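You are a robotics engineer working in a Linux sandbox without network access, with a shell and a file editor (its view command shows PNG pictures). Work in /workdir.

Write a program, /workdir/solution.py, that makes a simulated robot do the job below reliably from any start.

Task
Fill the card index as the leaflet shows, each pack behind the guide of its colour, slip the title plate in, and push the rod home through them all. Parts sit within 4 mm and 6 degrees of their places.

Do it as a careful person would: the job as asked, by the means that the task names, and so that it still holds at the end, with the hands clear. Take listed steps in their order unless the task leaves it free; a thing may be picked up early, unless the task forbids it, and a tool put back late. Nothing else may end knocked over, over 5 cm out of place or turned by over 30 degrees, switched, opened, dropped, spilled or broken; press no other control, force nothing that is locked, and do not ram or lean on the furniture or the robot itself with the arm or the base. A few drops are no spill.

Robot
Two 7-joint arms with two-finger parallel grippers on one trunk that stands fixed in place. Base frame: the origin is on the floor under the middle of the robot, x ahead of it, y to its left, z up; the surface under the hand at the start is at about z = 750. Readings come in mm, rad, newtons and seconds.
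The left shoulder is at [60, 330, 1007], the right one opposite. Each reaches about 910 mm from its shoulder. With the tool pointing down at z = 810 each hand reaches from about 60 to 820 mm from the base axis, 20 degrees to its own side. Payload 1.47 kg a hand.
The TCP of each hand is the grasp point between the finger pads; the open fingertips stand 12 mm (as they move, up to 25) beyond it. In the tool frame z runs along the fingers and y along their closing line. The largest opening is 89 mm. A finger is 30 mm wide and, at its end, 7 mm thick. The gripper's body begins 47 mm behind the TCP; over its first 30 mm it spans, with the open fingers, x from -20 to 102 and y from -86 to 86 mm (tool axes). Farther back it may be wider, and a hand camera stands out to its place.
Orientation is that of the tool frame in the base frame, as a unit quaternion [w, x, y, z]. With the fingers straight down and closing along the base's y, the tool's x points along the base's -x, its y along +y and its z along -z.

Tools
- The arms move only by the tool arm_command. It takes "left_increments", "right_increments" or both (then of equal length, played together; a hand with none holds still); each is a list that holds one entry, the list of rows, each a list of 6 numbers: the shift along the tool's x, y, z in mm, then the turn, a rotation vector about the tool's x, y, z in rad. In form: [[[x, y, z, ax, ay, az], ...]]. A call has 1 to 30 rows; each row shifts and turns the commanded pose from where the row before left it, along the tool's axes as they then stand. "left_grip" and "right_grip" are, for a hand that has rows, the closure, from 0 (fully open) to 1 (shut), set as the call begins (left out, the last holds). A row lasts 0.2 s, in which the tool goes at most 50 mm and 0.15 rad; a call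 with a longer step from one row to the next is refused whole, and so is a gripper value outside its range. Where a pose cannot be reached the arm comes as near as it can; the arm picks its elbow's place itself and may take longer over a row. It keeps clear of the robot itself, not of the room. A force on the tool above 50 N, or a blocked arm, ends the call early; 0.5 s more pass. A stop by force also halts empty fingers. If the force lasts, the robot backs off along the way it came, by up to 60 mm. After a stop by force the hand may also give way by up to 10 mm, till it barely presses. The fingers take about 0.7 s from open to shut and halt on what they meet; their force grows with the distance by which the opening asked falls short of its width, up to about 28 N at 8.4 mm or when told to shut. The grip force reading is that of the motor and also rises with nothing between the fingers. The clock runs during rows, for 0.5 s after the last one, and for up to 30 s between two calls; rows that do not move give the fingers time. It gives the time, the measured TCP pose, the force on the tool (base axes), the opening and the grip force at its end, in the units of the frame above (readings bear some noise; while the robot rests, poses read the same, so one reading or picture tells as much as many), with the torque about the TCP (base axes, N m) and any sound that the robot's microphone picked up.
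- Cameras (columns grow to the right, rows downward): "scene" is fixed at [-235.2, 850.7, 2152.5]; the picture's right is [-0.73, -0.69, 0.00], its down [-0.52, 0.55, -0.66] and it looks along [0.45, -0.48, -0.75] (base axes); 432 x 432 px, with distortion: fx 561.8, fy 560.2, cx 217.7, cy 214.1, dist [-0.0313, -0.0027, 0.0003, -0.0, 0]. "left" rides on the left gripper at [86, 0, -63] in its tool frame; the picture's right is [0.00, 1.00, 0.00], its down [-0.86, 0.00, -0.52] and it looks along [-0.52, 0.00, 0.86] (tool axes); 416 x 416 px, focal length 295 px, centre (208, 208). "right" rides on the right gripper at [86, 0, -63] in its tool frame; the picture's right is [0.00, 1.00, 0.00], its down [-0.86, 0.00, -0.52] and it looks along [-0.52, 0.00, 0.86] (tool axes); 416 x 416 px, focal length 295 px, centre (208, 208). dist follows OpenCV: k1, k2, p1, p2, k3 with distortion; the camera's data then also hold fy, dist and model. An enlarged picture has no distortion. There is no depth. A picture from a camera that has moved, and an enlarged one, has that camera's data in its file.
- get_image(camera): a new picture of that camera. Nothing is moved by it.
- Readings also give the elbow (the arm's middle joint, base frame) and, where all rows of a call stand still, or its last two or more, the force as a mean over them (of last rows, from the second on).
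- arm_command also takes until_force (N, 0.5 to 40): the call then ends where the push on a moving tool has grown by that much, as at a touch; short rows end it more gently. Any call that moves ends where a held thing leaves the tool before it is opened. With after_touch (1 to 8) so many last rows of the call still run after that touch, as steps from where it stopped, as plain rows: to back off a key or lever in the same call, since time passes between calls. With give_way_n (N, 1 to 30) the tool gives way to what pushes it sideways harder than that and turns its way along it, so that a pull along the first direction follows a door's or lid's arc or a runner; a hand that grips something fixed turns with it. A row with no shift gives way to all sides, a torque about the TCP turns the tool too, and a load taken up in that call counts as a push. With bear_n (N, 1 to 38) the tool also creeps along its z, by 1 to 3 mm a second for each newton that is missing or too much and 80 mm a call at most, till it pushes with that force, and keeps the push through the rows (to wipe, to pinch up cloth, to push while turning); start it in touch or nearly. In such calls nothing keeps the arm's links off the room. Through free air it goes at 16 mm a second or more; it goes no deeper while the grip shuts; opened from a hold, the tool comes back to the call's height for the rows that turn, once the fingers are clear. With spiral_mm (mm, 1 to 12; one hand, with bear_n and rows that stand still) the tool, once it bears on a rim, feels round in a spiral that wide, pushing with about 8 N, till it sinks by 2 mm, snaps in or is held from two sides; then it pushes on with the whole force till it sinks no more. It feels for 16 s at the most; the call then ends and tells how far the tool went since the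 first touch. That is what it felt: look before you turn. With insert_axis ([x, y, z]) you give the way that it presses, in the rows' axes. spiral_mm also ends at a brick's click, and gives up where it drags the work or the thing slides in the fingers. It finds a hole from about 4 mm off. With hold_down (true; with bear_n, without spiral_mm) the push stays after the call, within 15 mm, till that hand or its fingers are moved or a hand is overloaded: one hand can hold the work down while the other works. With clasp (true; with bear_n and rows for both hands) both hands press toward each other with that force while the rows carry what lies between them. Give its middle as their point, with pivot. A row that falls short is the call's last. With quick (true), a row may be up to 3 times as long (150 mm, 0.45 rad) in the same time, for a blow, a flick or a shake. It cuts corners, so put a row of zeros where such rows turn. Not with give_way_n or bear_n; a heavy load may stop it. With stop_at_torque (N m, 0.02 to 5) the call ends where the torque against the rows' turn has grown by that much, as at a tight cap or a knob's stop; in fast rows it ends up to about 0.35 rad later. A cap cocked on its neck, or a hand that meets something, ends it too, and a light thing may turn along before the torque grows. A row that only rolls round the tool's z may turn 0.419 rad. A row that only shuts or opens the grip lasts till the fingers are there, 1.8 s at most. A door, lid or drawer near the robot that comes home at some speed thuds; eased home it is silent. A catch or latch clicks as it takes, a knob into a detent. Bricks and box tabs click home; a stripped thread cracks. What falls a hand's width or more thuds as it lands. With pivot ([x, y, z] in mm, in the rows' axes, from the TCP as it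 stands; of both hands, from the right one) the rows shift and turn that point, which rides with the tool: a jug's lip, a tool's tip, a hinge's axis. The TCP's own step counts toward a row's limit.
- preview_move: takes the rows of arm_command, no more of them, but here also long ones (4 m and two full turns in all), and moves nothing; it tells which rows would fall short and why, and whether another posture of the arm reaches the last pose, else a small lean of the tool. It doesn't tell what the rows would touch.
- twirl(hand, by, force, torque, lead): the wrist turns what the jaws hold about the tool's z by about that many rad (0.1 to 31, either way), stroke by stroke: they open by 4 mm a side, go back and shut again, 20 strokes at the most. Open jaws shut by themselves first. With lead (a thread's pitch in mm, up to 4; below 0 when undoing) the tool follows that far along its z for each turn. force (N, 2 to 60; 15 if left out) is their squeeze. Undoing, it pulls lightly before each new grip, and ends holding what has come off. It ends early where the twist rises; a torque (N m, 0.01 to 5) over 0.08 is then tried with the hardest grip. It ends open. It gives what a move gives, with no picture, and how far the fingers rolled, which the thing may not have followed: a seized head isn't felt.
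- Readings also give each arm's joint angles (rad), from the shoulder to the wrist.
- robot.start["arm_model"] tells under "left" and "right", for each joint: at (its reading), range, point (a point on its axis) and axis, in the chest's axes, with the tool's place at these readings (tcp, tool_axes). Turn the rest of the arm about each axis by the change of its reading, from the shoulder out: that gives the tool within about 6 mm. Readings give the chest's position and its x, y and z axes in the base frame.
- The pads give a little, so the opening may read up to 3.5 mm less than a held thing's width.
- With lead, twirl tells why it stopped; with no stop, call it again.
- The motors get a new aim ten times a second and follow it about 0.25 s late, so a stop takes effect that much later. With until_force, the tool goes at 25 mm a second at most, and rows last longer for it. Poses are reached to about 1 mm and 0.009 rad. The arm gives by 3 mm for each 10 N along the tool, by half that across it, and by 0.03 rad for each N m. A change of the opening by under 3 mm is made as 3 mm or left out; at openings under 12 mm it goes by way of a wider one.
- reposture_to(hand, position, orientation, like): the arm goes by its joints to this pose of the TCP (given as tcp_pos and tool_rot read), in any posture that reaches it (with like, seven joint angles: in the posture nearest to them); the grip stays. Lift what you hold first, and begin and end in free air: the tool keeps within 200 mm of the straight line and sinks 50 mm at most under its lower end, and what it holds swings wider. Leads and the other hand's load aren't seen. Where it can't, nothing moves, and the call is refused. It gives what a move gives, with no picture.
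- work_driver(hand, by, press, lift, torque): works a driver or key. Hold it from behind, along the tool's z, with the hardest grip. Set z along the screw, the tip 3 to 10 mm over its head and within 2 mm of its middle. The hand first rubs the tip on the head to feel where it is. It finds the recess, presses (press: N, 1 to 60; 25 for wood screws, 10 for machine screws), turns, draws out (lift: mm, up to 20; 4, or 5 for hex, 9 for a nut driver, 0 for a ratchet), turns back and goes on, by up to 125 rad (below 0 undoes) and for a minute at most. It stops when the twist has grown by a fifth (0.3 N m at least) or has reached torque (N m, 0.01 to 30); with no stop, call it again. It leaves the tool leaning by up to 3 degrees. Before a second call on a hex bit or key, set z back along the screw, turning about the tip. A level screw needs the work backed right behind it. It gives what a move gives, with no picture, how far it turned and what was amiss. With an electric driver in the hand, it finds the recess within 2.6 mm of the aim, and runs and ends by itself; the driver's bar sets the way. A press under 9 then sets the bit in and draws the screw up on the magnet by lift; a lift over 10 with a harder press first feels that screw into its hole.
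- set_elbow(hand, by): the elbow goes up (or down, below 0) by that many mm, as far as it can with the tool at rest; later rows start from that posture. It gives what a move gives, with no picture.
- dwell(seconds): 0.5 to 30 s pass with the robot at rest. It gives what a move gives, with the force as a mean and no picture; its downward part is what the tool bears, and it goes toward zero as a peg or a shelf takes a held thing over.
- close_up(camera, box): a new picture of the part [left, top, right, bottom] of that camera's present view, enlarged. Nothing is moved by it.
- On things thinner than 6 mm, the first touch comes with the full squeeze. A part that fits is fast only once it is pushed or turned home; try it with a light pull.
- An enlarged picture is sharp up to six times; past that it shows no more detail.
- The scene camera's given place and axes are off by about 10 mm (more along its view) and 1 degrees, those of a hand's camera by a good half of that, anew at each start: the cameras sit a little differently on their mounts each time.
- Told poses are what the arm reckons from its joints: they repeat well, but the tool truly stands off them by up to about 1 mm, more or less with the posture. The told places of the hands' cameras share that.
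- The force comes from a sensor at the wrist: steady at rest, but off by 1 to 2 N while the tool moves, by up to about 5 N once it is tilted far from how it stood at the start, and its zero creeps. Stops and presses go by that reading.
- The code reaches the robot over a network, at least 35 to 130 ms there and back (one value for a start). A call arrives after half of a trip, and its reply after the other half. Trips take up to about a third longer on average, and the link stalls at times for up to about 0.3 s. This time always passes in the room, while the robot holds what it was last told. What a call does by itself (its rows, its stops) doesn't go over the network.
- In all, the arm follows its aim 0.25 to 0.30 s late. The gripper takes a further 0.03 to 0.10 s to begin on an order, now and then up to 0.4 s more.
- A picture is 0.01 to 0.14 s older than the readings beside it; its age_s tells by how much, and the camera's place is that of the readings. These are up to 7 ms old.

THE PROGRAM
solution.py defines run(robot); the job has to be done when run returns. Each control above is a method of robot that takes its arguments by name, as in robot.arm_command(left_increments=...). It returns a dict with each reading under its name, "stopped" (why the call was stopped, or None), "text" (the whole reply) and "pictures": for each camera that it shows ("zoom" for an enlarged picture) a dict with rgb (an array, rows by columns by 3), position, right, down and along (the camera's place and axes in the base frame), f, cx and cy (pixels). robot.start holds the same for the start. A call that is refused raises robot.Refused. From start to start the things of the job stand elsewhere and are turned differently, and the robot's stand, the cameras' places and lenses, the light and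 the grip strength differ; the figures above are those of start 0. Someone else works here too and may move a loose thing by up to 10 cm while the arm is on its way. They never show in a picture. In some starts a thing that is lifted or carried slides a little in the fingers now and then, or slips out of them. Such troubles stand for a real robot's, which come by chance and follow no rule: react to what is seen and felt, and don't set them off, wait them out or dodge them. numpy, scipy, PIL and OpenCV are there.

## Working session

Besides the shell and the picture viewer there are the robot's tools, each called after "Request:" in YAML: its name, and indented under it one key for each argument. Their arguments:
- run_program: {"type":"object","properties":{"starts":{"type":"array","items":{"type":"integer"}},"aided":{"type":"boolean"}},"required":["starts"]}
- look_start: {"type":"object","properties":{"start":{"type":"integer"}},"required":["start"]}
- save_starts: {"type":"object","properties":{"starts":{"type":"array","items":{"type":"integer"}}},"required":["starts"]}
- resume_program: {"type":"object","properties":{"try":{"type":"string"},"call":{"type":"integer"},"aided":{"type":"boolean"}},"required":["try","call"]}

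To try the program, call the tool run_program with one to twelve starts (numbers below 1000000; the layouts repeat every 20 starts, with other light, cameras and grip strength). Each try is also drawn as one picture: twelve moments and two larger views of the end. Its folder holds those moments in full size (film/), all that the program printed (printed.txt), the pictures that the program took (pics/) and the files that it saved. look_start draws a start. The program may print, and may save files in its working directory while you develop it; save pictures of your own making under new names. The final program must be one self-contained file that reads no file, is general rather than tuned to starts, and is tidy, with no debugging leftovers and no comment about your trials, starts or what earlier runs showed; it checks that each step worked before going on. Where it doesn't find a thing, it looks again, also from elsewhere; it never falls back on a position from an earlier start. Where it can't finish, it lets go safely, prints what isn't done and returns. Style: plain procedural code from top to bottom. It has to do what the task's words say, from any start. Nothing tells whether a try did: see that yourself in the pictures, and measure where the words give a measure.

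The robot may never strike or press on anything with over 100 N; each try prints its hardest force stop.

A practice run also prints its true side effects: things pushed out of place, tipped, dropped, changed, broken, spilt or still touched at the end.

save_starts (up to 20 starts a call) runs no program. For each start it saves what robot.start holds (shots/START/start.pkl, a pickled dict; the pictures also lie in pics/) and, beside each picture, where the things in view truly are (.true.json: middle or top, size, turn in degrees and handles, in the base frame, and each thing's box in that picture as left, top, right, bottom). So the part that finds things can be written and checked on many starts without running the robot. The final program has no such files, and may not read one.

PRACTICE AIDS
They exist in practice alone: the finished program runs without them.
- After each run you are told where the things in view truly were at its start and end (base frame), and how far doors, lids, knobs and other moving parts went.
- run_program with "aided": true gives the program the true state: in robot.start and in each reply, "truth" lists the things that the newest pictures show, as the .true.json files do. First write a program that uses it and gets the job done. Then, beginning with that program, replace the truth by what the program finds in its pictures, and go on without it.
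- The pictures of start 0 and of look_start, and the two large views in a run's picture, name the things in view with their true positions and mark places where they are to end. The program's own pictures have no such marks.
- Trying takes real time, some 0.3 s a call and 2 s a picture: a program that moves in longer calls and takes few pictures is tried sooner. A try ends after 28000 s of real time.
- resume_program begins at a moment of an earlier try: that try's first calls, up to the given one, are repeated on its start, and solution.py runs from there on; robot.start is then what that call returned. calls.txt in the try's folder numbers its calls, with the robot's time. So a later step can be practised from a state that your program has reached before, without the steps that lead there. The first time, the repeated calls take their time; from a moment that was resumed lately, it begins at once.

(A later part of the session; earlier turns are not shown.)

```bash
cd /workdir; cat src/c_fit.py src/d_arms.py
```

```text
# ---------------------------------------------------------------- fitting shapes to pictures

def shades(logs):
    """Brightness, red over blue, and green over both."""
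    r, g, b = np.moveaxis(logs, 2, 0)
    return np.dstack([(r + g + b) / 3, r - b, g - (r + b) / 2])


def view_of(picture, eye):
    """A picture taken from the camera pose `eye`: `tones` serve for edges, `colours` are against the table's."""
    rgb = np.asarray(picture['rgb'], np.float32)
    smooth = cv2.GaussianBlur(rgb, (0, 0), 0.5)
    colours = shades(np.log(smooth + 4))
    colours -= np.median(colours[colours[..., 0] >= np.percentile(colours[..., 0], 60)], axis=0)
    return SimpleNamespace(rgb=rgb, tones=shades(np.log(smooth + 20)) * np.float32([1, 0.7, 0.8]), colours=colours,
                           eye=eye, f=picture['f'], hands=[], centre=np.array([picture['cx'], picture['cy']]) - 0.5)


def project(view, points):
    """Pixels of these points, and which of them lie in the picture."""
    local = apply(inverse(view.eye), points)
    pixels = view.f * local[..., :2] / np.maximum(local[..., 2:], 1) + view.centre
    rows, columns = view.rgb.shape[:2]
    return pixels, (local[..., 2] > 20) & ((pixels > 3) & (pixels < (columns - 4, rows - 4))).all(-1)


def sample(image, pixels):
    return cv2.remap(image, pixels.astype(np.float32), None, cv2.INTER_LINEAR,
                     borderMode=cv2.BORDER_REPLICATE)


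def unhidden(view, points, solids):
    """Which points the camera sees past the solids, each a pair of shape and pose."""
    seen = project(view, points)[1]
    for shape, T in list(solids) + view.hands:
        starts = apply(inverse(T), points[seen])[:, None]
        rays = apply(inverse(T), view.eye[:3, 3]) - starts + 1e-9
        a, b = (shape.blocks[:, 0] + 0.1 - starts) / rays, (shape.blocks[:, 1] - 0.1 - starts) / rays
        enter, leave = np.minimum(a, b).max(2), np.maximum(a, b).min(2)
        seen[seen] = ~((enter < leave) & (leave > 0) & (enter < 1)).any(1)
    return seen


def trace(view, shape, T, others):
    """The visible edge points: pixels, normals, and how a nudge of the shape moves them across."""
    points, along, radius = shape.edges[:, :3], shape.edges[:, 3:6], shape.edges[:, 6:]
    rays = points - apply(inverse(T), view.eye[:3, 3])
    across = np.cross(along, rays / np.linalg.norm(rays, axis=1, keepdims=True))
    slant = np.linalg.norm(across, axis=1, keepdims=True) + 1e-9
    points = points + radius * across / slant
    keep = unhidden(view, apply(T, points), [(shape, T), *others]) & (slant[:, 0] > 0.2)
    points, across = points[keep], (across / slant)[keep]
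    to_eye = inverse(view.eye) @ T
    planes = across @ to_eye[:3, :3].T
    flat = np.linalg.norm(planes[:, :2], axis=1, keepdims=True)
    scale = view.f / apply(to_eye, points)[:, 2:] / flat
    return (project(view, apply(T, points))[0], planes[:, :2] / flat,
            scale * np.c_[across, np.cross(points, across)])


def edge_peaks(view, pixels, normals, offsets):
    """Strength (0 to 1) and exact offset of the picture's edges along each normal."""
    line = pixels[:, None] + offsets[:, None] * normals[:, None]
    sideways = normals[:, None, ::-1] * (1, -1)
    profile = sum(sample(view.tones, line + k * sideways) for k in (-1.4, 0, 1.4)) / 3
    slope = np.linalg.norm(gaussian_filter1d(profile, 1.1, axis=1, order=1), axis=2) * 2
    before, after = np.roll(slope, 1, 1), np.roll(slope, -1, 1)
    peak = (slope > before) & (slope >= after)
    peak[:, [0, -1]] = False
    exact = offsets + 0.25 * (before - after) / np.minimum(before + after - 2 * slope, -1e-9) * peak
    return peak * slope ** 2 / (slope ** 2 + 0.025 ** 2), exact


def measure_edges(views, shape, T, others, reach):
    offsets = np.arange(-reach, reach + 0.1, 0.5)
    found = []
    for view in views:
        pixels, normals, gains = trace(view, shape, T, others)
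        if len(pixels):
            found.append((gains, *edge_peaks(view, pixels, normals, offsets)))
    return [np.vstack(column) for column in zip(*found)]


def search(views, shape, T, others, slack):
    """The nudge, within the slack, that lays the most model edges on picture edges."""
    reach = 60
    found = measure_edges(views, shape, T, others, reach)
    if not found:
        return np.zeros(6)
    random = np.random.default_rng(0)
    chosen = random.permutation(len(found[0]))[:400]
    gains, peaks = found[0][chosen], found[1][chosen]
    first = np.arange(len(gains)) * peaks.shape[1] + 2 * reach
    stiffness = gains.T @ gains / len(gains)
    steps = np.vstack([np.zeros(6), random.normal(size=(2500, 6)) * slack * 1.2])
    widest = np.clip(np.sqrt(np.diag(stiffness) @ slack ** 2) / 3, 1.0, 4.0)
    for width in np.geomspace(widest, 0.7, 7):
        near = np.minimum(gaussian_filter1d(peaks, 2 * width, axis=1) * 5 * width, 1)
        near -= 0.6 * gaussian_filter1d(near, 6 * width, axis=1)
        cells = first + np.clip(np.rint(2 * steps @ gains.T), -2 * reach, 2 * reach).astype(int)
        score = near.ravel()[cells].mean(1) - 0.004 * ((steps / slack) ** 2).sum(1)
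        best = steps[np.argsort(-score)[:50]]
        scatter = np.linalg.inv(stiffness / (0.6 * width) ** 2 + np.diag(4 / slack ** 2))
        tries = random.multivariate_normal(np.zeros(6), scatter, (20, 50)) * random.random((20, 50, 1)) * 1.5
        steps = np.vstack([best, (best + tries).reshape(-1, 6)])
    return steps[0]


def fit(views, shape, guess, slack, others=()):
    """The shape's pose in these views, near the guess, and the share of its edges that is seen there."""
    T = nudged(guess, search(views, shape, guess, others, slack))
    share = 0.0
    for width in (1.5, 1.0, 0.7, 0.6):
        found = measure_edges(views, shape, T, others, 5)
        if not found or len(found[0]) < 12:
            return guess, 0.0
        gains, peaks, offsets = found
        step, moved = np.zeros(6), between(guess, T)
        for _ in range(4):
            match = peaks * np.exp(-0.5 * ((offsets - (gains @ step)[:, None]) / width) ** 2)
            best = np.arange(len(gains)), match.argmax(1)
            weighted = gains.T * match[best]
            step = np.linalg.solve(weighted @ gains + np.diag(2 / slack ** 2),
                                   weighted @ offsets[best] - 2 * moved / slack ** 2)
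        T, share = nudged(T, step), match[best].mean()
    return T, share


# ---------------------------------------------------------------- finding shapes anywhere on the table

PAINTS = {'wood': (-0.7, 0.55, 0), 'brass': (-0.7, 1.0, 0.28), 'black': (-1.6, -0.05, 0), 'red': (-0.9, 1.05, -0.27),
          'orange': (-0.9, 0.95, 0.05), 'green': (-0.9, 0, 0.3), 'pink': (-0.9, 0.33, -0.24),
          'blue': (-0.9, -0.47, 0), 'yellow': (-0.9, 0.85, 0.27), 'grey': (-0.9, 0.03, 0),
          'table': (-0.4, 0, 0)}
TABLE = 750.0
CELL = 3.0
GRID = np.dstack(np.meshgrid(np.arange(150, 1000, CELL), np.arange(-650, 700, CELL), indexing='ij'))


def likeness(colours, paint):
    return np.exp(-0.5 * (((colours - PAINTS[paint]) / (0.8, 0.27, 0.1)) ** 2).sum(-1))


def painted(views, shape, T, paint, others=()):
    """How well (0 to 1) the pictures show this paint where the shape would be."""
    points, samples = apply(T, core(shape, 400)), [[0.0]]
    for view in views:
        pixels = project(view, points[unhidden(view, points, others)])[0]
        if len(pixels):
            samples.append(likeness(sample(view.colours, pixels[None])[0], paint))
    return np.concatenate(samples).mean()


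def ground_plan(views, height, paint=None):
    """A level plane at this height: its likeness to the paint, or else its edges, each as its doubled angle."""
    points = np.dstack([GRID, np.full(GRID.shape[:2], height)])
    total, count = 0, 0
    for view in views:
        pixels = project(view, points)[0]
        seen = unhidden(view, points.reshape(-1, 3), ()).reshape(GRID.shape[:2])
        if paint:
            plan = likeness(sample(view.colours, pixels), paint)
        else:
            flat = sample(cv2.GaussianBlur(view.tones, (0, 0), 0.6), pixels)
            edges = ((cv2.Sobel(flat, -1, 0, 1) + 1j * cv2.Sobel(flat, -1, 1, 0)) ** 2).sum(2)
            plan = edges / (abs(edges) + 0.3 ** 2)
        total, count = total + seen * plan, count + seen
    return (total / np.maximum(count, min(len(views), 1.5))).astype(np.complex64)


def sweep(views, shape, paint, others):
    """The likeliest poses of a shape on a free part of the table, by its level edges and its paint, if any."""
    sky = SimpleNamespace(eye=pose((0, 0, 5000), turn(X, 180)), f=1.0, centre=50, rgb=np.zeros((100, 100)), hands=[])
    edges = shape.edges[(shape.edges[:, 5] == 0) & (shape.edges[:, 2] > 3)]
    edges = edges[unhidden(sky, edges[:, :3] + 0.3 * Z, [(shape, pose())])]
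    edges = edges[np.random.default_rng(0).permutation(len(edges))[:120]]
    inner = core(shape, len(edges) // 4 if paint else 0)
    margin = int(np.linalg.norm(bounds(shape), axis=1).max() / CELL) + 5
    levels = {z: np.pad(ground_plan(views, TABLE + z), margin) for z in set(edges[:, 2].round())}
    plans = [levels[z] for z in edges[:, 2].round()]
    if paint:
        plans += [np.pad(ground_plan(views, TABLE + inner[:, 2].mean(), paint), margin)] * len(inner)
    rows, columns = GRID.shape[:2]
    yaws = np.arange(-180.0, 180, 3)
    scores = np.zeros((len(yaws), rows, columns), np.float32)
    for score, yaw in zip(scores, yaws):
        cells = np.rint(np.vstack([edges[:, :3], inner]) @ turn(Z, yaw).T / CELL).astype(int) + margin
        normals = np.exp(-2j * (np.arctan2(edges[:, 4], edges[:, 3]) + np.radians(yaw + 90)))
        for plan, (i, j, _), weight in zip(plans, cells, np.complex64([*normals, *[1.5] * len(inner)])):
            score += (plan[i:i + rows, j:j + columns] * weight).real
    ground = np.c_[GRID.reshape(-1, 2), np.full(rows * columns, TABLE + 4)]
    for other, T in others:
        scores[:, inside(bounds(other)[None], apply(inverse(T), ground)).reshape(rows, columns)] = 0
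    poses = []
    for _ in range(6):
        k, i, j = np.unravel_index(scores.argmax(), scores.shape)
        poses.append(pose((*GRID[i, j], TABLE), turn(Z, yaws[k])))
        scores[abs(wrap(yaws - yaws[k])) < 15, max(i - 5, 0):i + 6, max(j - 5, 0):j + 6] = 0
    return poses


# ---------------------------------------------------------------- the arms

STILL = [0.0] * 6
MOUNT = pose((86.1, 0, -63), turn(Y, -31.13) @ turn(Z, 90))
LEFT = SimpleNamespace(name='left', side=1)
RIGHT = SimpleNamespace(name='right', side=-1)


class Trouble(Exception):
    """A step that did not work."""


def connect(robot):
    chest = pose(robot.start['chest position'], np.array(robot.start['chest axes']).T)
    for arm, other in ((LEFT, RIGHT), (RIGHT, LEFT)):
        model = robot.start['arm_model'][arm.name]
        axes = np.array(model['axis']) @ chest[:3, :3].T
        arm.robot, arm.other, arm.mount = robot, other, MOUNT
        arm.zero, arm.range = np.array(model['at']), np.array(model['range'])
        arm.points = apply(chest, model['point'])
        arm.axes = axes / np.linalg.norm(axes, axis=1, keepdims=True)
        arm.tool_at_zero = chest @ pose(model['tcp'], np.array(model['tool_axes']).T)
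    read(robot.start)
    LEFT.aim, RIGHT.aim = LEFT.tool, RIGHT.tool


def read(reply):
    """Notes a reply's readings and tells why its call was stopped, if it was."""
    for arm in (LEFT, RIGHT):
        if arm.name + '_tcp_pos' in reply:
            axes = Rotation.from_quat(reply[arm.name + '_tool_rot'], scalar_first=True).as_matrix()
            arm.tool = pose(reply[arm.name + '_tcp_pos'], axes)
            arm.force = np.array(reply[arm.name + '_ft_force'], float)
            arm.opening = reply[arm.name + '_grip_width']
            arm.joints = np.array(reply[arm.name + '_joint angles'])
    return reply['stopped']


def pointing(heading, lean=0.0):
    """Tool axes with the camera facing this way; a lean tips the fingers toward where it faces."""
    return turn(Z, heading) @ turn(Y, 180 - lean)


def linkage(arm, joints):
    """The tool's pose at these joint angles, and a point and the axis of each joint."""
    T, points, axes = np.eye(4), [], []
    turns = Rotation.from_rotvec(arm.axes * (joints - arm.zero)[:, None]).as_matrix()
    for point, axis, R in zip(arm.points, arm.axes, turns):
        points.append(apply(T, point))
        axes.append(T[:3, :3] @ axis)
        T = T @ pose(point - R @ point, R)
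    return T @ arm.tool_at_zero, np.array(points), np.array(axes)


def solve_joints(arm, goal, twist):
    """Joint angles that reach the goal with this twist of the upper arm, and the elbow's place."""
    joints, free = np.array([0.5, 0, twist, 1.5, 0, 1.3, 0]), [0, 1, 3, 4, 5, 6]
    for _ in range(50):
        T, points, axes = linkage(arm, joints)
        miss = np.r_[(goal - T)[:3, 3] / 300, Rotation.from_matrix(goal[:3, :3] @ T[:3, :3].T).as_rotvec()]
        if abs(miss).max() < 1e-3:
            return joints, points[3]
        gains = np.c_[np.cross(axes, T[:3, 3] - points) / 300, axes][free].T
        step = gains.T @ np.linalg.solve(gains @ gains.T + 1e-3 * np.eye(6), miss)
        joints[free] += step * min(1, 0.4 / abs(step).max())
        joints[6] = np.radians(wrap(np.degrees(joints[6])))
        joints[:6] = np.clip(joints[:6], arm.range[:6, 0] + 0.05, arm.range[:6, 1] - 0.05)
    return None, None


def posture(arm, goal):
    """Joint angles for the goal that keep the elbow tucked in and the wrist off its stop, or None."""
    for twist in (0, 0.3, 0.6):
        joints, elbow = solve_joints(arm, goal, twist)
        if joints is None:
            return None
        if arm.side * (elbow[1] - arm.points[0, 1]) < 70 and abs(joints[6]) < arm.range[6, 1] - 0.15:
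            return joints
    return None


def in_reach(arm, *goals):
    return all(posture(arm, goal) is not None for goal in goals)


def can_follow(arm, goals):
    """Whether the arm can go through these poses without a change of posture."""
    before = None
    for goal in goals:
        joints = posture(arm, goal)
        if joints is None or (before is not None and abs(joints - before).max() > 1.5):
            return False
        before = joints
    return True


def drawn_in(arm, goal, outward=X):
    """The goal, or if it is at the end of the arm's reach, a place a little short of it."""
    for back in range(0, 100, 20):
        if in_reach(arm, shifted(goal, (15 - back) * outward)):
            break
    return shifted(goal, -back * outward)


def rows_between(start, goal, pace):
    """Rows for a straight move, at `pace` mm a row with turns to match."""
    rotation = between(start, goal)[3:]
    shift = (goal - start)[:3, 3]
    count = int(max(np.linalg.norm(shift) / pace, np.linalg.norm(rotation) / min(0.14, pace / 200))) + 1
    axes = start[:3, :3] @ Rotation.from_rotvec(np.outer(np.arange(count), rotation / count)).as_matrix()
    return [np.r_[R.T @ shift / count, rotation / count].tolist() for R in axes]


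def play(arm, rows, **options):
    for first in range(0, len(rows), 30):
        stopped = read(arm.robot.arm_command(**{arm.name + '_increments': [rows[first:first + 30]]}, **options))
        if stopped:
            arm.aim = arm.tool
            return stopped
    return None


def glide(arm, *goals, pace=40, **options):
    """Moves straight through the goals; tells why it stopped short, if it did.

    Rows add to the commanded pose, `arm.aim`, which the measured one only roughly follows."""
    rows = [row for start, goal in zip((arm.aim, *goals), goals) for row in rows_between(start, goal, pace)]
    stopped = play(arm, rows + [STILL], **options)
    precise = not stopped and apart(arm.aim, goals[-1])[0] < 60 and apart(arm.tool, goals[-1])[0] < 1.5
    arm.aim = nudged(goals[-1], 0.3 * between(goals[-1], arm.tool)) if precise else arm.tool
    return stopped or ('out of reach' if apart(arm.tool, goals[-1])[0] > 6 else None)


def move(arm, *goals, pace=40):
    """A move through free air."""
    stopped = glide(arm, *goals, pace=pace)
    if stopped:
        raise Trouble(f'the {arm.name} hand did not get there ({stopped})')


def settle(arm, goal, tip=(0, 0, 0)):
    """Comes down to the goal, and again if the tool's point `tip` is off: the joints ignore tiny steps."""
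    move(arm, goal, pace=15)
    for _ in range(3):
        if np.linalg.norm((apply(arm.tool, tip) - apply(goal, tip))[:2]) < 0.55:
            return
        move(arm, shifted(goal, 6 * Z), goal, pace=4)


def reposture(arm, goal, joints):
    """Goes by the joints to the goal, in a posture like the one given; tells whether there was a way."""
    quaternion = Rotation.from_matrix(goal[:3, :3]).as_quat(scalar_first=True)
    try:
        stopped = read(arm.robot.reposture_to(hand=arm.name, position=goal[:3, 3].tolist(),
                                              orientation=quaternion.tolist(), like=joints.tolist()))
    except arm.robot.Refused:
        return False
    arm.aim = arm.tool
    if stopped:
        raise Trouble(f'the {arm.name} arm was stopped ({stopped})')
    return True


def swing(arm, goal):
    """A wide move to a place high over the table: in stages if the hand holds something or there is no direct way."""
    rise(arm)
    joints = posture(arm, goal)
    if joints is None:
        raise Trouble(f'out of the {arm.name} arm\'s reach')
    if riders(arm) or not reposture(arm, goal, joints):
        lowest = min(arm.tool[2, 3], goal[2, 3])
        for stage in np.linspace(arm.joints, joints, int(abs(joints - arm.joints).max()) + 2)[1:-1]:
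            T = linkage(arm, stage)[0]
            reposture(arm, shifted(T, max(lowest - T[2, 3], 0) * Z), stage)
        if not reposture(arm, goal, joints):
            raise Trouble(f'the {arm.name} arm finds no way')


def rise(arm):
    if arm.tool[2, 3] < 990:
        high = shifted(arm.aim, (1000 - arm.aim[2, 3]) * Z)
        if glide(arm, high, pace=25) and arm.tool[2, 3] < 990:
            move(arm, drawn_in(arm, high), pace=25)


def set_jaws(arm, opening):
    play(arm, [STILL] * 2, **{arm.name + '_grip': float(np.clip(1 - (opening + 1) / 90, 0, 1)) if opening else 1.0})


def look(arm, at=None):
    """A picture from this hand: the whole view, or enlarged to just hold the points `at`."""
    read(arm.robot.dwell(seconds=0.5))
    eye = arm.tool @ arm.mount
    lens = arm.robot.start['pictures'][arm.name]
    size = len(lens['rgb'])
    side = size
    if at is not None:
        local = apply(inverse(eye), at)
        pixels = np.clip(lens['f'] * local[:, :2] / np.maximum(local[:, 2:], 1) + (lens['cx'], lens['cy']), 0, size)
        side = np.clip(np.ptp(pixels, axis=0).max() + 30, size / 4, size)
    if side > 0.9 * size:
        picture = arm.robot.get_image(camera=arm.name)['pictures'][arm.name]
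    else:
        corner = np.clip((pixels.min(0) + pixels.max(0) - side) / 2, 0, size - side)
        box = np.r_[corner, corner + side].round().tolist()
        picture = arm.robot.close_up(camera=arm.name, box=box)['pictures']['zoom']
    view = view_of(picture, eye)
    view.arm, view.tool = arm, arm.tool
    view.hands = [(hand_shape(hand.opening, 2.5, whole=hand is not arm), hand.tool) for hand in (LEFT, RIGHT)]
    return view
```

```bash
cd /workdir; cat src/e_things.py src/f1_survey.py
```

```text
# ---------------------------------------------------------------- the things of the job

FINGERTIP = 24.0
CARRY = 120.0
ROD_WIDTH = 4.9
COLOURS = ('orange', 'green', 'pink', 'blue', 'yellow', 'grey')  # as in the leaflet, from the back to the front
TABS = (37.5, 22.5, 7.5, -7.5, -22.5, -37.5)
PACK_GRIPS = (0, 3.5, -11.5, -26.5, 26.5, 11.5)  # clear of the tab behind


def thing(name, shape, paint, base=None, local=None, **more):
    """`local` is its pose on its `base`: a stand, the case, an arm, or None for the room."""
    return SimpleNamespace(name=name, shape=shape, paint=paint, base=base, local=local, fallen=False, tries=0,
                           haunts=[], bad_grips=[], **more)


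def card(name, shape, paint, base, local, seat, grip_x, lowest, bias=0.0, leans=(0,)):
    """A part that is held by its faces at the top.

    `lowest` is how far down the fingertips may go in the case, `bias` how far behind its seat it is aimed."""
    _, thickness, height = np.ptp(bounds(shape), axis=0)
    grips = [pose((grip_x, 0, height - 11), pointing(180, lean)) @ pose(-FINGERTIP * Z) for lean in leans]
    return thing(name, shape, paint, base, local, seat=pose(seat), grips=grips, thickness=thickness, lowest=lowest,
                 bias=bias, rim=76.0 if shape is PLATE else 51.6)


table = SimpleNamespace(edge=None)
case = thing('case', CASE, 'wood')
rack = thing('rack', RACK, None)
sorter = thing('sorter', SORTER, None)
cradle = thing('cradle', CRADLE, 'wood')
rod = thing('rod', ROD, 'brass', cradle, pose((0, -7, 20)))
stop = card('back stop', STOP, 'black', None, None, (0, 193.6, 8), 0, 60.5, bias=-0.4, leans=(-18, -30, -42))
plate = card('title plate', PLATE, 'red', sorter, SORTER_SLOTS[6], (0, -1.7, 49), 0, 89.5, bias=0.4)
packs = [card(f'{colour} pack', PACK, colour, rack, RACK_SLOTS[k], (0, 173.8 - 28 * k, 8), grip_x, 88 if k else 80)
         for k, (colour, grip_x) in enumerate(zip(COLOURS, PACK_GRIPS))]
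guides = [card(f'{colour} guide', guide_shape(tab), colour, sorter, SORTER_SLOTS[k], (0, 159.8 - 28 * k, 8),
               tab, 89.5, bias=-1.2)
          for k, (colour, tab) in enumerate(zip(COLOURS, TABS))]
CARDS = [stop, *[part for pair in zip(packs, guides) for part in pair], plate]
THINGS = [case, rack, sorter, cradle, rod, *CARDS]


def where(item):
    """A thing's pose in the room, or None if it has not been found."""
    if item.base is None:
        return item.local
    base = item.base.tool if in_hand(item) else where(item.base)
    return None if base is None else base @ item.local


def put(item, T, base=None):
    item.base, item.local = base, pose()
    item.local = T if base is None else inverse(where(item)) @ T


def lose(item):
    """Notes that a thing is no longer where it was thought to be."""
    item.last = where(item)
    item.base, item.local, item.fallen = None, None, True


def in_hand(item):
    return item.base is LEFT or item.base is RIGHT


def riders(item):
    return [part for part in THINGS if part.base is item]


def loaded(item):
    return joined((item.shape, pose()), *[(part.shape, part.local) for part in riders(item)])


def found_things():
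    return [item for item in THINGS if where(item) is not None]


def scenery(*but):
    """Everything else that has been found, as solids that may hide an edge."""
    return [(item.shape, where(item)) for item in found_things() if not any(item is other for other in but)]


def corners(item):
    low, high = bounds(item.shape)
    return apply(where(item), [np.where(pick, high, low) for pick in np.ndindex(2, 2, 2)])


def upright(T, about=(0, 0, 0)):
    """The pose stood upright about one of its points."""
    axes = turn(Z, yaw_of(T))
    return pose(apply(T, about) - axes @ about, axes)


def holds(arm, width):
    return abs(arm.opening - width) < 1.5 + 0.03 * width


def check_hold(item):
    """Notes that a thing is lost if the jaws that held it shut on nothing."""
    if in_hand(item):
        set_jaws(item.base, 0)
        if item.base.opening < 1:
            lose(item)


def grasp(arm, item, goal, grip, distance, width):
    """Comes at a thing along the fingers from this distance, shuts the jaws on it and checks their opening.

    At a thing that lies flat the fingers bear on the table and shut gently, or they would ride up over its edges."""
    opening, before = arm.opening, goal @ pose(-distance * Z)
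    on_table = goal[2, 2] < -0.98 and goal[2, 3] - fingertip(width) < TABLE + 1.5
    settle(arm, before, FINGERTIP * Z)
    if glide(arm, goal, pace=3, until_force=4) and not (on_table and apart(arm.tool, goal)[0] < 3):
        move(arm, before, pace=8)
        raise Trouble(f'the fingers met something at the {item.name}')
    if on_table:
        play(arm, [[0, 0, 2, 0, 0, 0]] * 3)
        arm.aim = arm.aim @ pose(6 * Z)
    set_jaws(arm, width - 6 if on_table else 0)
    if not holds(arm, width):
        set_jaws(arm, opening)
        move(arm, before, pace=8)
        raise Trouble(f'the fingers missed the {item.name}')
    item.base, item.local, item.arm = arm, inverse(grip), arm
    item.haunts.append(goal @ item.local)


def way_down(item):
    """The shift that sets a held thing down on a free part of the table, or else straight down."""
    arm, others = item.base, scenery(item)
    foot = np.r_[corners(item).mean(0)[:2], corners(item)[:, 2].min()]
    ways = [(table.edge + x, y, TABLE) - foot for x, y in product(range(90, 300, 40), range(-400, 401, 50))]
    ways.sort(key=lambda way: np.linalg.norm(way) / 20 - min(gap(item.shape, shifted(where(item), way), others), 70))
    return next((way for way in ways if in_reach(arm, shifted(arm.aim, way + CARRY * Z))), (TABLE - foot[2]) * Z)


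def let_go(arm):
    """Sets down what the hand holds, and opens it."""
    for item in riders(arm):
        if arm.opening > 1:
            way, start = way_down(item), arm.aim
            glide(arm, shifted(start, max(way[2] + CARRY, 0) * Z), shifted(start, way + CARRY * Z), pace=20)
            glide(arm, shifted(start, way), pace=5, until_force=8)
        set_jaws(arm, min(arm.opening + 15, 89))
        put(item, where(item))
    rise(arm)


# ---------------------------------------------------------------- looking over the table

def rest(arm):
    """Takes a hand high over its own side of the table, well away from the case."""
    across = 0 if where(case) is None else arm.side * apply(where(case), (0, 107, 0))[1]
    place = (450, arm.side * np.clip(across + 330, 290, 460), 1100)
    if riders(arm):
        rise(arm)
        move(arm, pose(place, arm.aim[:3, :3]))
    else:
        swing(arm, pose(place, pointing(180, -10)))


def aimed(arm, target, axes, distance):
    """The tool pose from which this hand's camera looks at the target."""
    return pose(target - apply(pose(axes=axes) @ arm.mount, distance * Z), axes)


def overview(ahead=490):
    """Pictures of the whole table from the hands that are free."""
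    views = []
    for arm in sorted((RIGHT, LEFT), key=lambda arm: arm.tool[0, 3], reverse=True):
        rest(arm)
    for arm in (RIGHT, LEFT):
        if not riders(arm):
            for y in (370, 110):
                glide(arm, pose((ahead, y * arm.side, 1180), pointing(180, -35)))
                views.append(look(arm))
            rest(arm)
    return views


def best_match(item, views, slack):
    """The likeliest pose on the table for a thing with all that it carries, and its merit (0 if unlikely)."""
    shape = loaded(item)
    middle = pose(bounds(item.shape).mean(0))
    half_turn = middle @ pose(axes=turn(Z, 180)) @ inverse(middle)
    mark = plate if plate.base is item else rod if rod.base is item else item
    guesses = sweep(views, shape, item.paint, scenery(item, *riders(item)))
    options = []
    for guess in guesses + [T @ half_turn for T in guesses[:3]]:
        if (item is rack or item is stop) and abs(yaw_of(guess)) > 90:
            guess = guess @ half_turn
        T, share = fit(views, shape, guess, slack)
        tint = painted(views, mark.shape, T if mark is item else T @ mark.local, mark.paint) if mark.paint else 1
        options.append((T, share * np.sqrt(tint) * (share > 0.42 and tint > 0.12)))
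    return max(options, key=lambda option: option[1])


def locate(item, views=None):
    """Finds a thing in these views, or else in new ones from here and there."""
    for ahead in (490, 400, 560):
        views = views or overview(ahead)
        if LEFT.mount is MOUNT:
            options = [best_match(item, [view for view in views if view.arm is arm], spread(5, 5, 5, 0.6, 0.6, 2))
                       for arm in (LEFT, RIGHT)]
        else:
            options = [best_match(item, views, spread(4, 4, 1, 0.2, 0.2, 2))]
        T, merit = max(options, key=lambda option: option[1])
        if merit > 0:
            put(item, pose((*T[:2, 3], TABLE), turn(Z, yaw_of(T))))
            return views
        views = None
    raise Trouble(f'the {item.name} is nowhere to be seen')


def circle(arm, target, distance, at=None):
    """Views of a place from all round, keeping off the robot's trunk and the sides of the room."""
    views, target = [], np.r_[np.clip(target[:2], (400, -330), (750, 330)), TABLE + 40]
    rest(arm.other)
    for heading in 180 - 30 * arm.side + np.array([-105, -35, 35, 105]):
        goals = [aimed(arm, target, turn(Y, -tilt) @ pointing(heading), distance) for tilt in (20, 32, 44)]
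        goals = [goal for goal in goals if in_reach(arm, goal)]
        if goals:
            swing(arm, goals[0])
            views.append(look(arm, at))
    return views


def adjust(views, slack):
    """Corrects the case's pose and both cameras' mounts by these views; returns the views that then agree.

    The two arms share the case's heading, but each reckons its place a little differently."""
    middle, sightings = pose((0, 107, 40)), []
    for view in views:
        view.eye = view.tool @ view.arm.mount
        T, share = fit([view], CASE, case.local, slack)
        if share > 0.55:
            sightings.append((view, inverse(view.eye) @ T @ middle))

    def misfit(x, view, seen):
        own = x[:8] if view.arm is LEFT else x[8:16]
        T = case.local @ middle @ pose((*own[6:], 0), turn(Z, x[16]))
        return between(T, nudged(view.eye, own[:6]) @ seen) / spread(0.3, 0.3, 0.4, 0.2, 0.2, 0.1)

    x = least_squares(lambda x: np.concatenate([x / 100, *[misfit(x, *sighting) for sighting in sightings]]),
                      np.zeros(17), loss='soft_l1', x_scale='jac').x
    agreeing = [view for view, seen in sightings if abs(misfit(x, view, seen)).max() < 10]
    LEFT.mount, RIGHT.mount = nudged(LEFT.mount, x[:6]), nudged(RIGHT.mount, x[8:14])
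    case.local = case.local @ middle @ pose((*(x[6:8] + x[14:16]) / 2, 0), turn(Z, x[16])) @ inverse(middle)
    return agreeing


def calibrate():
    """Finds how the cameras really sit on the hands, from views of the case."""
    views = [view for arm in (RIGHT, LEFT) for view in circle(arm, apply(case.local, (0, 107, 0)), 310)]
    for slack in (spread(7, 7, 7, 1, 1, 2), spread(5, 5, 5, 1, 1, 1), spread(2, 2, 2, 0.6, 0.6, 0.6)):
        agreeing = adjust(views, slack)
    if min(sum(view.arm is arm for view in agreeing) for arm in (LEFT, RIGHT)) < 3:
        LEFT.mount = RIGHT.mount = MOUNT
        raise Trouble('the cameras could not be checked against the case')


def sort_out(parts, views):
    """Tells by their colours which part stands in which slot of a stand."""
    slots = [(part.local, where(part), scenery(part)) for part in parts]
    match = np.array([[painted(views, part.shape, T, part.paint, others) for _, T, others in slots] for part in parts])
    rows, columns = linear_sum_assignment(np.log(match + 0.01), maximize=True)
    if match[rows, columns].min() < 0.08:
        raise Trouble('the colours cannot be told apart')
    for part, column in zip(parts, columns):
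        part.local = slots[column][0]


def table_edge(views):
    """How far ahead the table begins: the plainest line that runs across before the stands."""
    lines = gaussian_filter1d(ground_plan(views, TABLE).real[:, abs(GRID[0, :, 1]) < 400].mean(1), 1.5)
    ahead = GRID[:, 0, 0]
    return ahead[np.argmax(lines * (ahead < min(rack.local[0, 3], sorter.local[0, 3]) - 70))]


def survey():
    """Finds everything on the table and checks both cameras."""
    views = locate(case)
    if LEFT.mount is MOUNT:
        calibrate()
    for view in views:
        view.eye = view.tool @ view.arm.mount
    for item in (rack, sorter, cradle, stop):
        views = locate(item, views)
    sort_out(packs, views)
    sort_out(guides, views)
    table.edge = table_edge(views)


def track(view):
    """Measures the case anew; if it is gone, finds it and has the step begun again."""
    T, share = fit([view], CASE, upright(case.local), spread(3, 3, 1, 0.15, 0.15, 1.2), scenery(case))
    if share < 0.48:
        locate(case)
        raise Trouble('the case was not where it had stood')
    case.local = T


def look_on(arm, points):
    """A picture from the hand that only watches, brought in line with the working hand's by the case."""
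    view = look(arm, points)
    T, share = fit([view], CASE, case.local, spread(2.5, 2.5, 1.5, 0.3, 0.3, 0.5), scenery(case))
    if share < 0.45:
        locate(case)
        raise Trouble('the case was not where it had stood')
    view.eye = case.local @ inverse(T) @ view.eye
    return view
```

```bash
cd /workdir; cat src/f2_fallen.py src/f3_regrip.py
```

```text
# ---------------------------------------------------------------- finding a part that has fallen

def known_scene(view, others):
    """Pixel by pixel: the depth of the known things, the likeness to their paint, and whether they have an edge."""
    rows, columns = np.indices(view.rgb.shape[:2], np.float32)
    rays = np.array([(columns - view.centre[0]) / view.f, (rows - view.centre[1]) / view.f, np.ones_like(rows)])
    depth = (TABLE - view.eye[2, 3]) / np.minimum(np.tensordot(view.eye[2, :3], rays, 1), -0.01)
    expected, faces = likeness(view.colours, 'table'), np.zeros_like(rows)
    solids = [(item.shape, where(item), item.paint or 'wood') for item in others]
    for shape, T, paint in solids + [(*hand, 'black') for hand in view.hands]:
        eye, before = inverse(T) @ view.eye, depth.copy()
        steps = 1 / np.tensordot(eye[:3, :3] + 1e-9, rays, 1).astype(np.float32)
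        for ends in (shape.blocks - eye[:3, 3]).astype(np.float32):
            a, b = ends[:, :, None, None] * steps
            enter, leave = np.minimum(a, b), np.maximum(a, b).min(0)
            front = enter.max(0)
            hit = (front < leave) & (front > 0) & (front < depth)
            depth[hit], faces[hit] = front[hit], faces.max() + 1 + enter[:, hit].argmax(0)
        expected[depth < before] = likeness(view.colours[depth < before], paint)
    return depth, expected, cv2.morphologyEx(faces, cv2.MORPH_GRADIENT, np.ones((5, 5))) > 0


def clues(view, item):
    """What in a view speaks for this thing: its paint and edges where the known things do not explain them."""
    depth, expected, known_edges = known_scene(view, [other for other in found_things() if other is not item])
    paint = likeness(view.colours, item.paint)
    edges = ((cv2.Sobel(view.tones, -1, 1, 0) + 1j * cv2.Sobel(view.tones, -1, 0, 1)) ** 2).sum(2)
    edges = edges / (abs(edges) + 0.35 ** 2) * np.where(known_edges, 0.2, 1)
    layers = np.dstack([(paint - expected - 0.03) / (paint + expected + 0.1), edges.real, edges.imag])
    return view, np.pad(depth[1:-1, 1:-1], 1), layers.astype(np.float32)


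def read_clues(view, depth, layers, x, y, z):
    """The clues at points in the camera's frame; 0 where they are hidden."""
    column, row = (np.clip(view.f * u / np.maximum(z, 50) + centre + 0.5, 0, len(depth) - 1).astype(int)
                   for u, centre in zip((x, y), view.centre))
    return layers.reshape(-1, 3)[row * len(depth) + column] * (z < depth[row, column] + 3)[..., None]


def hot_spots(evidence, near):
    """The points over the table where the views agree most on unexplained paint."""
    points = np.mgrid[-250:250:4.0, -250:250:4.0, 2:100:4.0].reshape(3, -1).T + (*near[:2], TABLE)
    points = points[points[:, 0] > table.edge]
    votes = sum(read_clues(view, depth, cv2.GaussianBlur(layers, (0, 0), 1), *apply(inverse(view.eye), points).T)[:, 0]
                for view, depth, layers in evidence)
    return points[np.argsort(-votes)[:400]]


def appraise(evidence, shape, axes, middles, blur):
    """How well each of many poses, given by its axes and its middle, explains the clues."""
    size = np.ptp(bounds(shape), axis=0)
    edges = shape.edges[shape.edges[:, 4] == 0] if size[1] < size[0] else shape.edges
    edges = edges[np.linspace(0, len(edges) - 1, 48).astype(int)]
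    points = np.float32(np.vstack([edges[:, :3], core(shape, 80, 0)]) - bounds(shape).mean(0))
    scores = 0
    for view, depth, layers in evidence:
        if shape is ROD:
            layers = np.dstack([cv2.dilate(layers[..., 0], np.ones((2 * int(blur) + 1,) * 2)), layers[..., 1:]])
        R, t = np.float32(view.eye[:3, :3].T @ axes), np.float32((middles - view.eye[:3, 3]) @ view.eye[:3, :3])
        x, y, z = np.moveaxis(R @ points.T + t[..., None], 1, 0)
        z = np.maximum(z, 50)
        seen = read_clues(view, depth, cv2.GaussianBlur(layers, (0, 0), blur), x, y, z)
        dx, dy, dz = np.moveaxis(R @ np.float32(edges[:, 3:6].T), 1, 0)
        along = dx - dz * x[:, :48] / z[:, :48] + 1j * (dy - dz * y[:, :48] / z[:, :48])
        lines = -(along ** 2 / (abs(along) + 0.01) * (seen[:, :48, 1] - 1j * seen[:, :48, 2])).real.mean(1)
        facing = abs(np.einsum('nij,ni->nj', R, t / np.linalg.norm(t, axis=1, keepdims=True))) @ (size.min() / size)
        scores = scores + facing * seen[:, 48:, 0].mean(1) + 0.5 * np.sqrt(blur) * lines
    return scores / len(evidence)


def candidates(evidence, item, near, count=8000):
    """Likely poses of a thing that fell near this place: one search each for lying, standing and leaning."""
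    random, middle = np.random.default_rng(item.tries), bounds(item.shape).mean(0)
    seeds, size, poses = hot_spots(evidence, near), np.ptp(bounds(item.shape), axis=0), []
    for tilt, tilts in ((90 * (item is not rod), 2), (0, 10), (45, 90)):
        angles = np.c_[random.uniform(0, 360, count), random.normal(tilt, tilts, count),
                       180 * random.integers(0, 2, count) * (tilt > 0) + random.normal(0, tilts, count)]
        axes = Rotation.from_euler('ZXY', angles, degrees=True).as_matrix()
        middles = random.choice(seeds, count) + np.einsum('nij,nj->ni', axes, middle - core(item.shape, count))
        for blur in np.geomspace(6, 1.2, 14):
            middles[:, 2] = np.clip(middles[:, 2], TABLE - 4 + abs(axes[:, 2]) @ size / 2, TABLE + 130)
            best = np.argsort(-appraise(evidence, item.shape, axes, middles, blur))[:60]
            steps = random.normal(size=(900, 6)) * random.random((900, 1)) * blur
            steps[:60] = 0
            best = np.tile(best, 15)
            axes = Rotation.from_rotvec(6 * steps[:, 3:] / max(size.max(), 100)).as_matrix() @ axes[best]
            middles = middles[best] + 2.5 * steps[:, :3]
        poses.append(pose(middles[0], axes[0]) @ pose(-middle))
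    return poses


def title_print():
    """The plate's title as the leaflet shows it, at 3 pixels a mm."""
    ink = cv2.putText(np.zeros((80, 400), np.uint8), 'RECORDS', (10, 65), cv2.FONT_HERSHEY_SIMPLEX, 2, 1, 8)
    x, y, width, height = cv2.boundingRect(ink)
    return np.pad(cv2.resize(np.float32(ink[y:y + height, x:x + width]), (132, 20)), 4)


def title_shown(view, T):
    """How much a view speaks for (above 0) or against the title being where this pose of the plate has it."""
    x, z = np.meshgrid(np.arange(-75, 75) / 3, np.arange(75, 37, -1) / 3)
    points = apply(T, np.dstack([x, np.full_like(x, -plate.thickness / 2), z]))
    face = sample(np.log(view.rgb[..., 1] + 20), project(view, points)[0])
    detail = np.clip(face - cv2.GaussianBlur(face, (0, 0), 5), -0.2, 0.2)
    match = cv2.matchTemplate(detail, title_print(), cv2.TM_CCOEFF_NORMED).max()
    ray = (T - view.eye)[:3, 3]
    facing = max(T[:3, 1] @ ray / np.linalg.norm(ray), 0)
    return (match - 0.3) * facing * unhidden(view, points[9:30:4, 9::12].reshape(-1, 3), scenery(plate)).mean()


def marks_shown(views, item, T):
    """How much the views speak for this pose, by the outline and the hole or the title.

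    A hole counts only if its rim is very plain, since print can pass for a faint one."""
    if item is plate:
        return 400 * sum(title_shown(view, T) for view in views)
    holes = [] if item is rod else [ring(y, 4.75, 12) for y in item.shape.blocks[0, :, 1]]
    found = measure_edges(views, shape_of(item.shape.blocks, item.shape.edges, *holes), T, scenery(item), 2)
    return (found[1].max(1) - 0.85).sum() if found else 0


def right_way_round(views, item, T, before):
    """Of the four ways a thing can fill an outline, the one that the views show, or else the one it had before."""
    middle = pose(item.shape.blocks[0].mean(0) * Z)
    ways = [T @ middle @ pose(axes=flip) @ inverse(middle) for flip in (np.eye(3), *[turn(a, 180) for a in (X, Y, Z)])]
    return max(ways, key=lambda way: marks_shown(views, item, way) + (way * before).sum(0)[:3] @ (2, 2, 15))


def spot(views, item, near, guesses):
    """The pose of a fallen thing in these views, or None."""
    evidence, middle, options = [clues(view, item) for view in views], bounds(item.shape).mean(0), []
    for guess in guesses + candidates(evidence, item, near):
        T = fit(views, item.shape, guess, spread(3, 3, 3, 3, 3, 3), scenery(item))[0]
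        T = right_way_round(views, item, T, item.last)
        T, share = fit(views, item.shape, T, spread(2, 2, 2, 2, 2, 2), scenery(item))
        merit = appraise(evidence, item.shape, T[None, :3, :3], apply(T, [middle]), 1.2)[0]
        tint = painted(views, item.shape, T, item.paint, scenery(item))
        if share > 0.5 and merit > 0.13 and tint > 0.1 and apply(T, middle)[0] > table.edge:
            options.append((merit, T))
    return max(options, key=lambda option: option[0])[1] if options else None


def seen_in_seat(views, part):
    """Whether the part is in its seat after all, where too little of it shows for a free search."""
    others = scenery(part)
    T, share = fit(views, part.shape, case.local @ part.seat, spread(1, 0.5, 1, 0.5, 0.5, 0.5), others)
    return share > 0.48 and painted(views, part.shape, T, part.paint, others) > 0.1


def seek(item):
    """Looks for a fallen thing from all round where it was last, then farther off, and then once more closely."""
    for arm in (LEFT, RIGHT):
        rise(arm)
        set_jaws(arm, 89)
    guesses = [item.last, *item.haunts[-1:]] + ([] if item is rod else [case.local @ item.seat])
    for aside in (0 * X, 130 * Y, -130 * Y, -110 * X, 110 * X):
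        near = apply(item.last, bounds(item.shape).mean(0)) + aside
        arm = LEFT if near[1] > 0 else RIGHT
        views = circle(arm, near, 360)
        if item is not rod and seen_in_seat(views, item):
            put(item, case.local @ item.seat)
            rest(arm)
            return
        T = spot(views, item, near, guesses) if views else None
        if T is not None:
            break
    else:
        raise Trouble(f'the {item.name} is nowhere to be seen')
    put(item, T)
    views += circle(arm, corners(item).mean(0), 300, corners(item))
    rest(arm)
    for stand in (case, rack, sorter):
        T, share = fit(views, stand.shape, upright(stand.local), spread(2, 2, 0.3, 0.1, 0.1, 1), scenery(stand))
        if share > 0.5:
            stand.local = T
    T = right_way_round(views, item, item.local, item.last)
    put(item, fit(views, item.shape, T, spread(2, 2, 2, 2, 2, 2), scenery(item))[0])


# ---------------------------------------------------------------- taking up a part that has fallen

def rod_grip(y, roll, depth):
    """The tool's pose on the rod, with the fingertips this far past its axis."""
    return pose((0, y, 0), turn(Y, roll) @ pointing(90)) @ pose((depth - FINGERTIP) * Z)


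def grips_on(item):
    """The ways to hold a thing, each as the tool's pose on it, the width between the jaws, and how awkward it is."""
    if item is rod:
        return [(rod_grip(y, roll, depth), ROD_WIDTH, -y / 60 - depth / 4)
                for y, roll, depth in product((-44, -60, -76), range(0, 360, 15), (7, 5, 3))]
    width, thickness, height = np.ptp(item.shape.blocks[0], axis=0)
    grips = [(grip, thickness, 0) for grip in item.grips]
    for share, heading, edge in product((-1.3, -1, -0.5, 0, 0.5, 1, 1.3), (0, 180), (0, 90, 180, 270)):
        along, out = (height, width) if edge % 180 else (width, height)
        middle, x, overhang = pose(height / 2 * Z, turn(Y, edge)), share * (along / 2 - 15), abs(share) > 1
        for lean, depth in product(range(-60, 61, 20), (11, 6)):
            grip = middle @ pose((x, 0, out / 2 - depth), pointing(heading, lean)) @ pose(-FINGERTIP * Z)
            grips.append((grip, thickness, 0.2 + 0.4 * abs(share) + abs(lean) / 100 + (depth < 11) + overhang))
        for lean, depth in product((-25, 0, 25) if out < 80 and not overhang else (), (9.5, min(thickness + 0.5, 7))):
            pinch = pose((x, 0, thickness / 2 - depth), pointing(heading, lean))
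            grip = middle @ pose(axes=turn(X, 90 if edge < 180 else -90)) @ pinch @ pose(-fingertip(out) * Z)
            in_the_way = 1 - min(abs(grip[0, 3] - item.grips[0][0, 3]) / 50, 1)
            grips.append((grip, out, 1.2 - depth / 10 + abs(lean) / 60 + 0.5 * in_the_way))
    return grips


def release_height(part, grip):
    """How high in the case the part's foot is when the fingertips are as low as they may go."""
    tips = apply(grip, [(-15, 0, FINGERTIP), (15, 0, FINGERTIP)])[:, 2].min()
    return max(part.lowest - tips, part.seat[2, 3] + 0.7)


def fileable(part, grip, arm=None):
    """Whether a part that is held like this can be lowered well into its slot; given an arm, also by that arm."""
    height = release_height(part, grip)
    if grip[2, 2] > -0.7 or height > part.rim - 15:
        return False
    low = upright(case.local) @ pose((0, part.seat[1, 3], height)) @ grip
    clear = gap(hand_shape(part.thickness + 9), low, [(loaded(case), upright(case.local))]) > 1
    return clear and (arm is None or in_reach(arm, low, shifted(low, (CARRY - height) * Z)))


def aloft(arm, tool):
    """The tool, turned as it is, high up and drawn in toward the robot."""
    return pose((*(tool[:2, 3] + (400, 100 * arm.side)) / 2, 1050), tool[:3, :3])


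def way_in(goal):
    """Tool poses down to a place before the goal, and on along the fingers."""
    start = goal @ pose(-45 * Z)
    return [shifted(start, up * Z) for up in (80, 50, 25, 0)] + [goal @ pose(-back * Z) for back in (30, 15, 0)]


def plan_pick(item, skews):
    """The way to take up a fallen thing with the fewest changes of hand, or None.

    A skew is a shift and a tilt of the fingers against the thing, which it follows as they shut."""
    T, solids, random, options = where(item), scenery(), np.random.default_rng(item.tries), []
    top = [(SimpleNamespace(blocks=block(table.edge, 2000, -2000, 2000, 0, TABLE - 2)[None]), pose())]
    for (grip, width, awkward), spare, (shift, tilt) in product(grips_on(item), (14, 7), skews):
        skew = pose(FINGERTIP * Z + shift * Y, turn(X, tilt)) @ pose(-FINGERTIP * Z)
        goal, opening = T @ grip @ skew, min(width + spare, 89)
        if goal[2, 2] > 0 or (tilt and (width > 20 or spare < 14)) or gap(hand_shape(opening), goal, top) < 0:
            continue
        if sum((abs(grip - bad)[:3, 2:] < (0.4, 15)).all() for bad in item.bad_grips) > 1:
            continue
        room = gap(hand_shape(opening), goal, solids)
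        for arm in [] if room < 1 else [RIGHT] if item is rod else [LEFT, RIGHT]:
            changes = 0 if item is rod or fileable(item, grip) else 2 if grip[2, 2] < -0.35 else 1
            stance = 1.5 * goal[2, 2] - 0.3 * goal[0, 2] - arm.side * goal[1, 3] / 500 + abs(tilt) / 15
            cost = changes + awkward + stance + 3 / room + 0.2 * item.tries * random.random()
            plan = SimpleNamespace(arm=arm, grip=grip, skew=skew, width=width, opening=opening)
            options.append((cost, changes, plan))
    for _, changes, plan in sorted(options, key=lambda option: option[0]):
        way = way_in(T @ plan.grip @ plan.skew)
        if (all(gap(hand_shape(plan.opening), tool, solids) > 1 for tool in way)
                and gap(hand_shape(plan.width), way[-1], scenery(item)) > -0.5
                and (changes or item is rod or fileable(item, plan.grip, plan.arm))
                and can_follow(plan.arm, [aloft(plan.arm, way[0]), *way[::3], shifted(way[-1], 90 * Z)])):
            return plan
    return None


def laid_flat(part, T):
    """The nearest pose in which the part lies flat on the table."""
    middle = part.shape.blocks[0].mean(0)
    level = Rotation.align_vectors(np.sign(T[2, 1]) * Z, T[:3, 1])[0].as_matrix() @ T[:3, :3]
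    return pose((*apply(T, middle)[:2], TABLE + part.thickness / 2), level) @ pose(-middle)


def drags(item):
    """Free straight ways over the table for a lying thing, to where there is room to take it; the best come first."""
    T, others, middle = where(item), scenery(item), item.shape.blocks[0].mean(0)
    flat = laid_flat(item, T)
    hands = [(hand_shape(width + 7), flat @ grip) for grip, width, _ in grips_on(item)
             if (flat @ grip)[2, 2] < -0.99 and (flat @ grip)[0, 0] < 0]
    tight, options = min(gap(item.shape, T, others), 0) - 2, []
    for angle in range(0, 360, 15):
        for length in range(15, 241, 15):
            way = length * turn(Z, angle) @ X
            inward = apply(flat, middle)[0] + way[0] - table.edge
            if gap(item.shape, shifted(T, way), others) < tight:
                break
            if length >= 30 and 25 < inward < 330 and gap(item.shape, shifted(flat, way), others) > 0:
                room = max(gap(hand, shifted(tool, way), others) for hand, tool in hands)
                options.append((length / 8 - min(room, 25), way))
    return [way for _, way in sorted(options, key=lambda option: option[0])]


def plan_drag(item):
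    """The arm, and the poses of its shut fingers at both ends of a drag; or None."""
    T, others = where(item), scenery(item)
    if item is rod or abs(T[2, 1]) < 0.6:
        return None
    tilts = [np.eye(3), turn(X, 20), turn(X, -20), turn(Y, 20), turn(Y, -20)]
    touches = [pose(apply(T, item.shape.blocks[0].mean(0) + x * X), tilt @ pointing(heading)) @ pose(-FINGERTIP * Z)
               for tilt, x, heading in product(tilts, (0, 12, -12), (180, 90, 270, 135, 225))]
    touches = [tool for tool in touches if gap(hand_shape(0), tool, others) > 3]
    arms = (LEFT, RIGHT) if T[1, 3] > case.local[1, 3] else (RIGHT, LEFT)
    for way, tool in product(drags(item)[:20], touches):
        if all(gap(hand_shape(0), shifted(tool, part * way), others) > 3 for part in np.linspace(1, 0, 8)):
            for arm in arms:
                if can_follow(arm, [aloft(arm, tool), shifted(tool, 130 * Z), tool, shifted(tool, way)]):
                    return arm, tool, shifted(tool, way)
    return None


def drag(item, arm, start, end):
    """Draws a lying thing over the table, with the shut fingers on its face."""
    rest(arm.other)
    swing(arm, aloft(arm, start))
    set_jaws(arm, 0)
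    move(arm, shifted(start, 130 * Z), shifted(start, 35 * Z), pace=20)
    lose(item)
    item.bad_grips.clear()
    glide(arm, shifted(start, -5 * Z), pace=3, until_force=2)
    if arm.tool[2, 3] < start[2, 3] + 15:
        glide(arm, shifted(arm.aim, (end - start)[:3, 3]), pace=4, bear_n=4)
    rise(arm)


def pick_up(item):
    """Takes a fallen thing up as it lies; where there is no room for that, draws it clear first or comes in askew."""
    plan = plan_pick(item, [(0, 0)])
    if plan is None:
        pull = plan_drag(item)
        if pull:
            drag(item, *pull)
            raise Trouble(f'the {item.name} had to be drawn clear')
        plan = plan_pick(item, np.random.default_rng(item.tries).uniform(-1, 1, (14, 2)) * (3, 40))
    if plan is None:
        raise Trouble(f'there is no room to take the {item.name}')
    arm, way = plan.arm, way_in(where(item) @ plan.grip @ plan.skew)
    rest(arm.other)
    swing(arm, aloft(arm, way[0]))
    set_jaws(arm, plan.opening)
    move(arm, way[0], way[3], pace=20)
    T, share = fit([look(arm)], item.shape, where(item), spread(1, 1, 1, 0.5, 0.5, 0.5), scenery(item))
    lose(item)
    if share < 0.35:
        raise Trouble(f'the {item.name} has shifted')
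    if item is not rod and max(apart(T, laid_flat(item, T))) < 2.5:
        T = laid_flat(item, T)
    item.bad_grips.append(plan.grip)
    grasp(arm, item, T @ plan.grip @ plan.skew, plan.grip, 16, plan.width)
    out = Z - T[:3, 1] * T[2, 1] * (item is not rod and abs(T[2, 1]) < 0.5)
    glide(arm, shifted(arm.aim, 25 * out), pace=4)
    set_jaws(arm, 0)
    if not holds(arm, plan.width):
        set_jaws(arm, plan.opening)
        lose(item)
        raise Trouble(f'the {item.name} did not come up')
    move(arm, shifted(arm.aim, 25 * out), shifted(arm.aim, 25 * out + 40 * Z), pace=8)
    item.bad_grips.clear()


def plan_handover(part):
    """A grip for the other hand, fit for filing if there is one, and the part's pose where the two hands meet."""
    giver, held, options = part.base, inverse(part.local), []
    solids = [(hand_shape(giver.opening + 14), held)]
    meetings = [(max(470, table.edge + 110), y, 990) for y in (case.local[1, 3] + 130 * giver.side, 0)]
    for grip, width, awkward in grips_on(part):
        room = gap(hand_shape(width + 14), grip, solids)
        if width == part.thickness and room > 6 and held[:3, 2] @ grip[:3, 2] < 0.35:
            changes = 0 if fileable(part, grip, giver.other) else 6 if grip[2, 2] < -0.35 else 3
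            options.append((changes + awkward + 10 / room, grip))
    for (_, grip), meeting in product(sorted(options, key=lambda option: option[0]), meetings):
        facing = Rotation.align_vectors(-giver.side * Y, (held - grip)[:3, 2])[0].as_matrix()
        places = [pose(meeting, turn(Y, angle) @ facing) @ pose(-bounds(part.shape).mean(0))
                  for angle in range(0, 360, 20)]
        for T in sorted(places, key=lambda T: (T @ (held + grip))[:3, 2] @ (-0.3, 0, 1)):
            if (max((T @ held)[2, 2], (T @ grip)[2, 2]) < 0.1 and in_reach(giver, T @ held)
                    and can_follow(giver.other, [T @ grip @ pose(-110 * Z), T @ grip])):
                return grip, T
    raise Trouble(f'the {part.name} cannot be passed from hand to hand')


def hand_over(part):
    """Passes a part to the other hand, for a better grip."""
    giver, taker = part.base, part.base.other
    grip, T = plan_handover(part)
    rest(taker)
    carry(giver, T @ inverse(part.local))
    swing(taker, where(part) @ grip @ pose(-110 * Z))
    set_jaws(taker, part.thickness + 14)
    for distance, slack in ((100, 3), (40, 1)):
        move(taker, where(part) @ grip @ pose(-distance * Z), pace=15)
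        T, share = fit([look(giver), look(taker)], part.shape, where(part), slack * spread(1, 1, 1, 1, 1, 1))
        if share < 0.4:
            move(taker, taker.aim @ pose(-80 * Z))
            raise Trouble(f'the {part.name} is not seen in the fingers')
        put(part, T, giver)
    grasp(taker, part, T @ grip, grip, 16, part.thickness)
    set_jaws(giver, giver.opening + 14)
    move(giver, giver.aim @ pose(-100 * Z), pace=15)
    rest(giver)


def carry(arm, goal):
    """Takes a held thing high over the table to a pose that may be turned any way."""
    stopped = glide(arm, aloft(arm, arm.aim), pace=20)
    if stopped not in (None, 'out of reach'):
        raise Trouble(f'the {arm.name} hand did not get there ({stopped})')
    swing(arm, goal)
```

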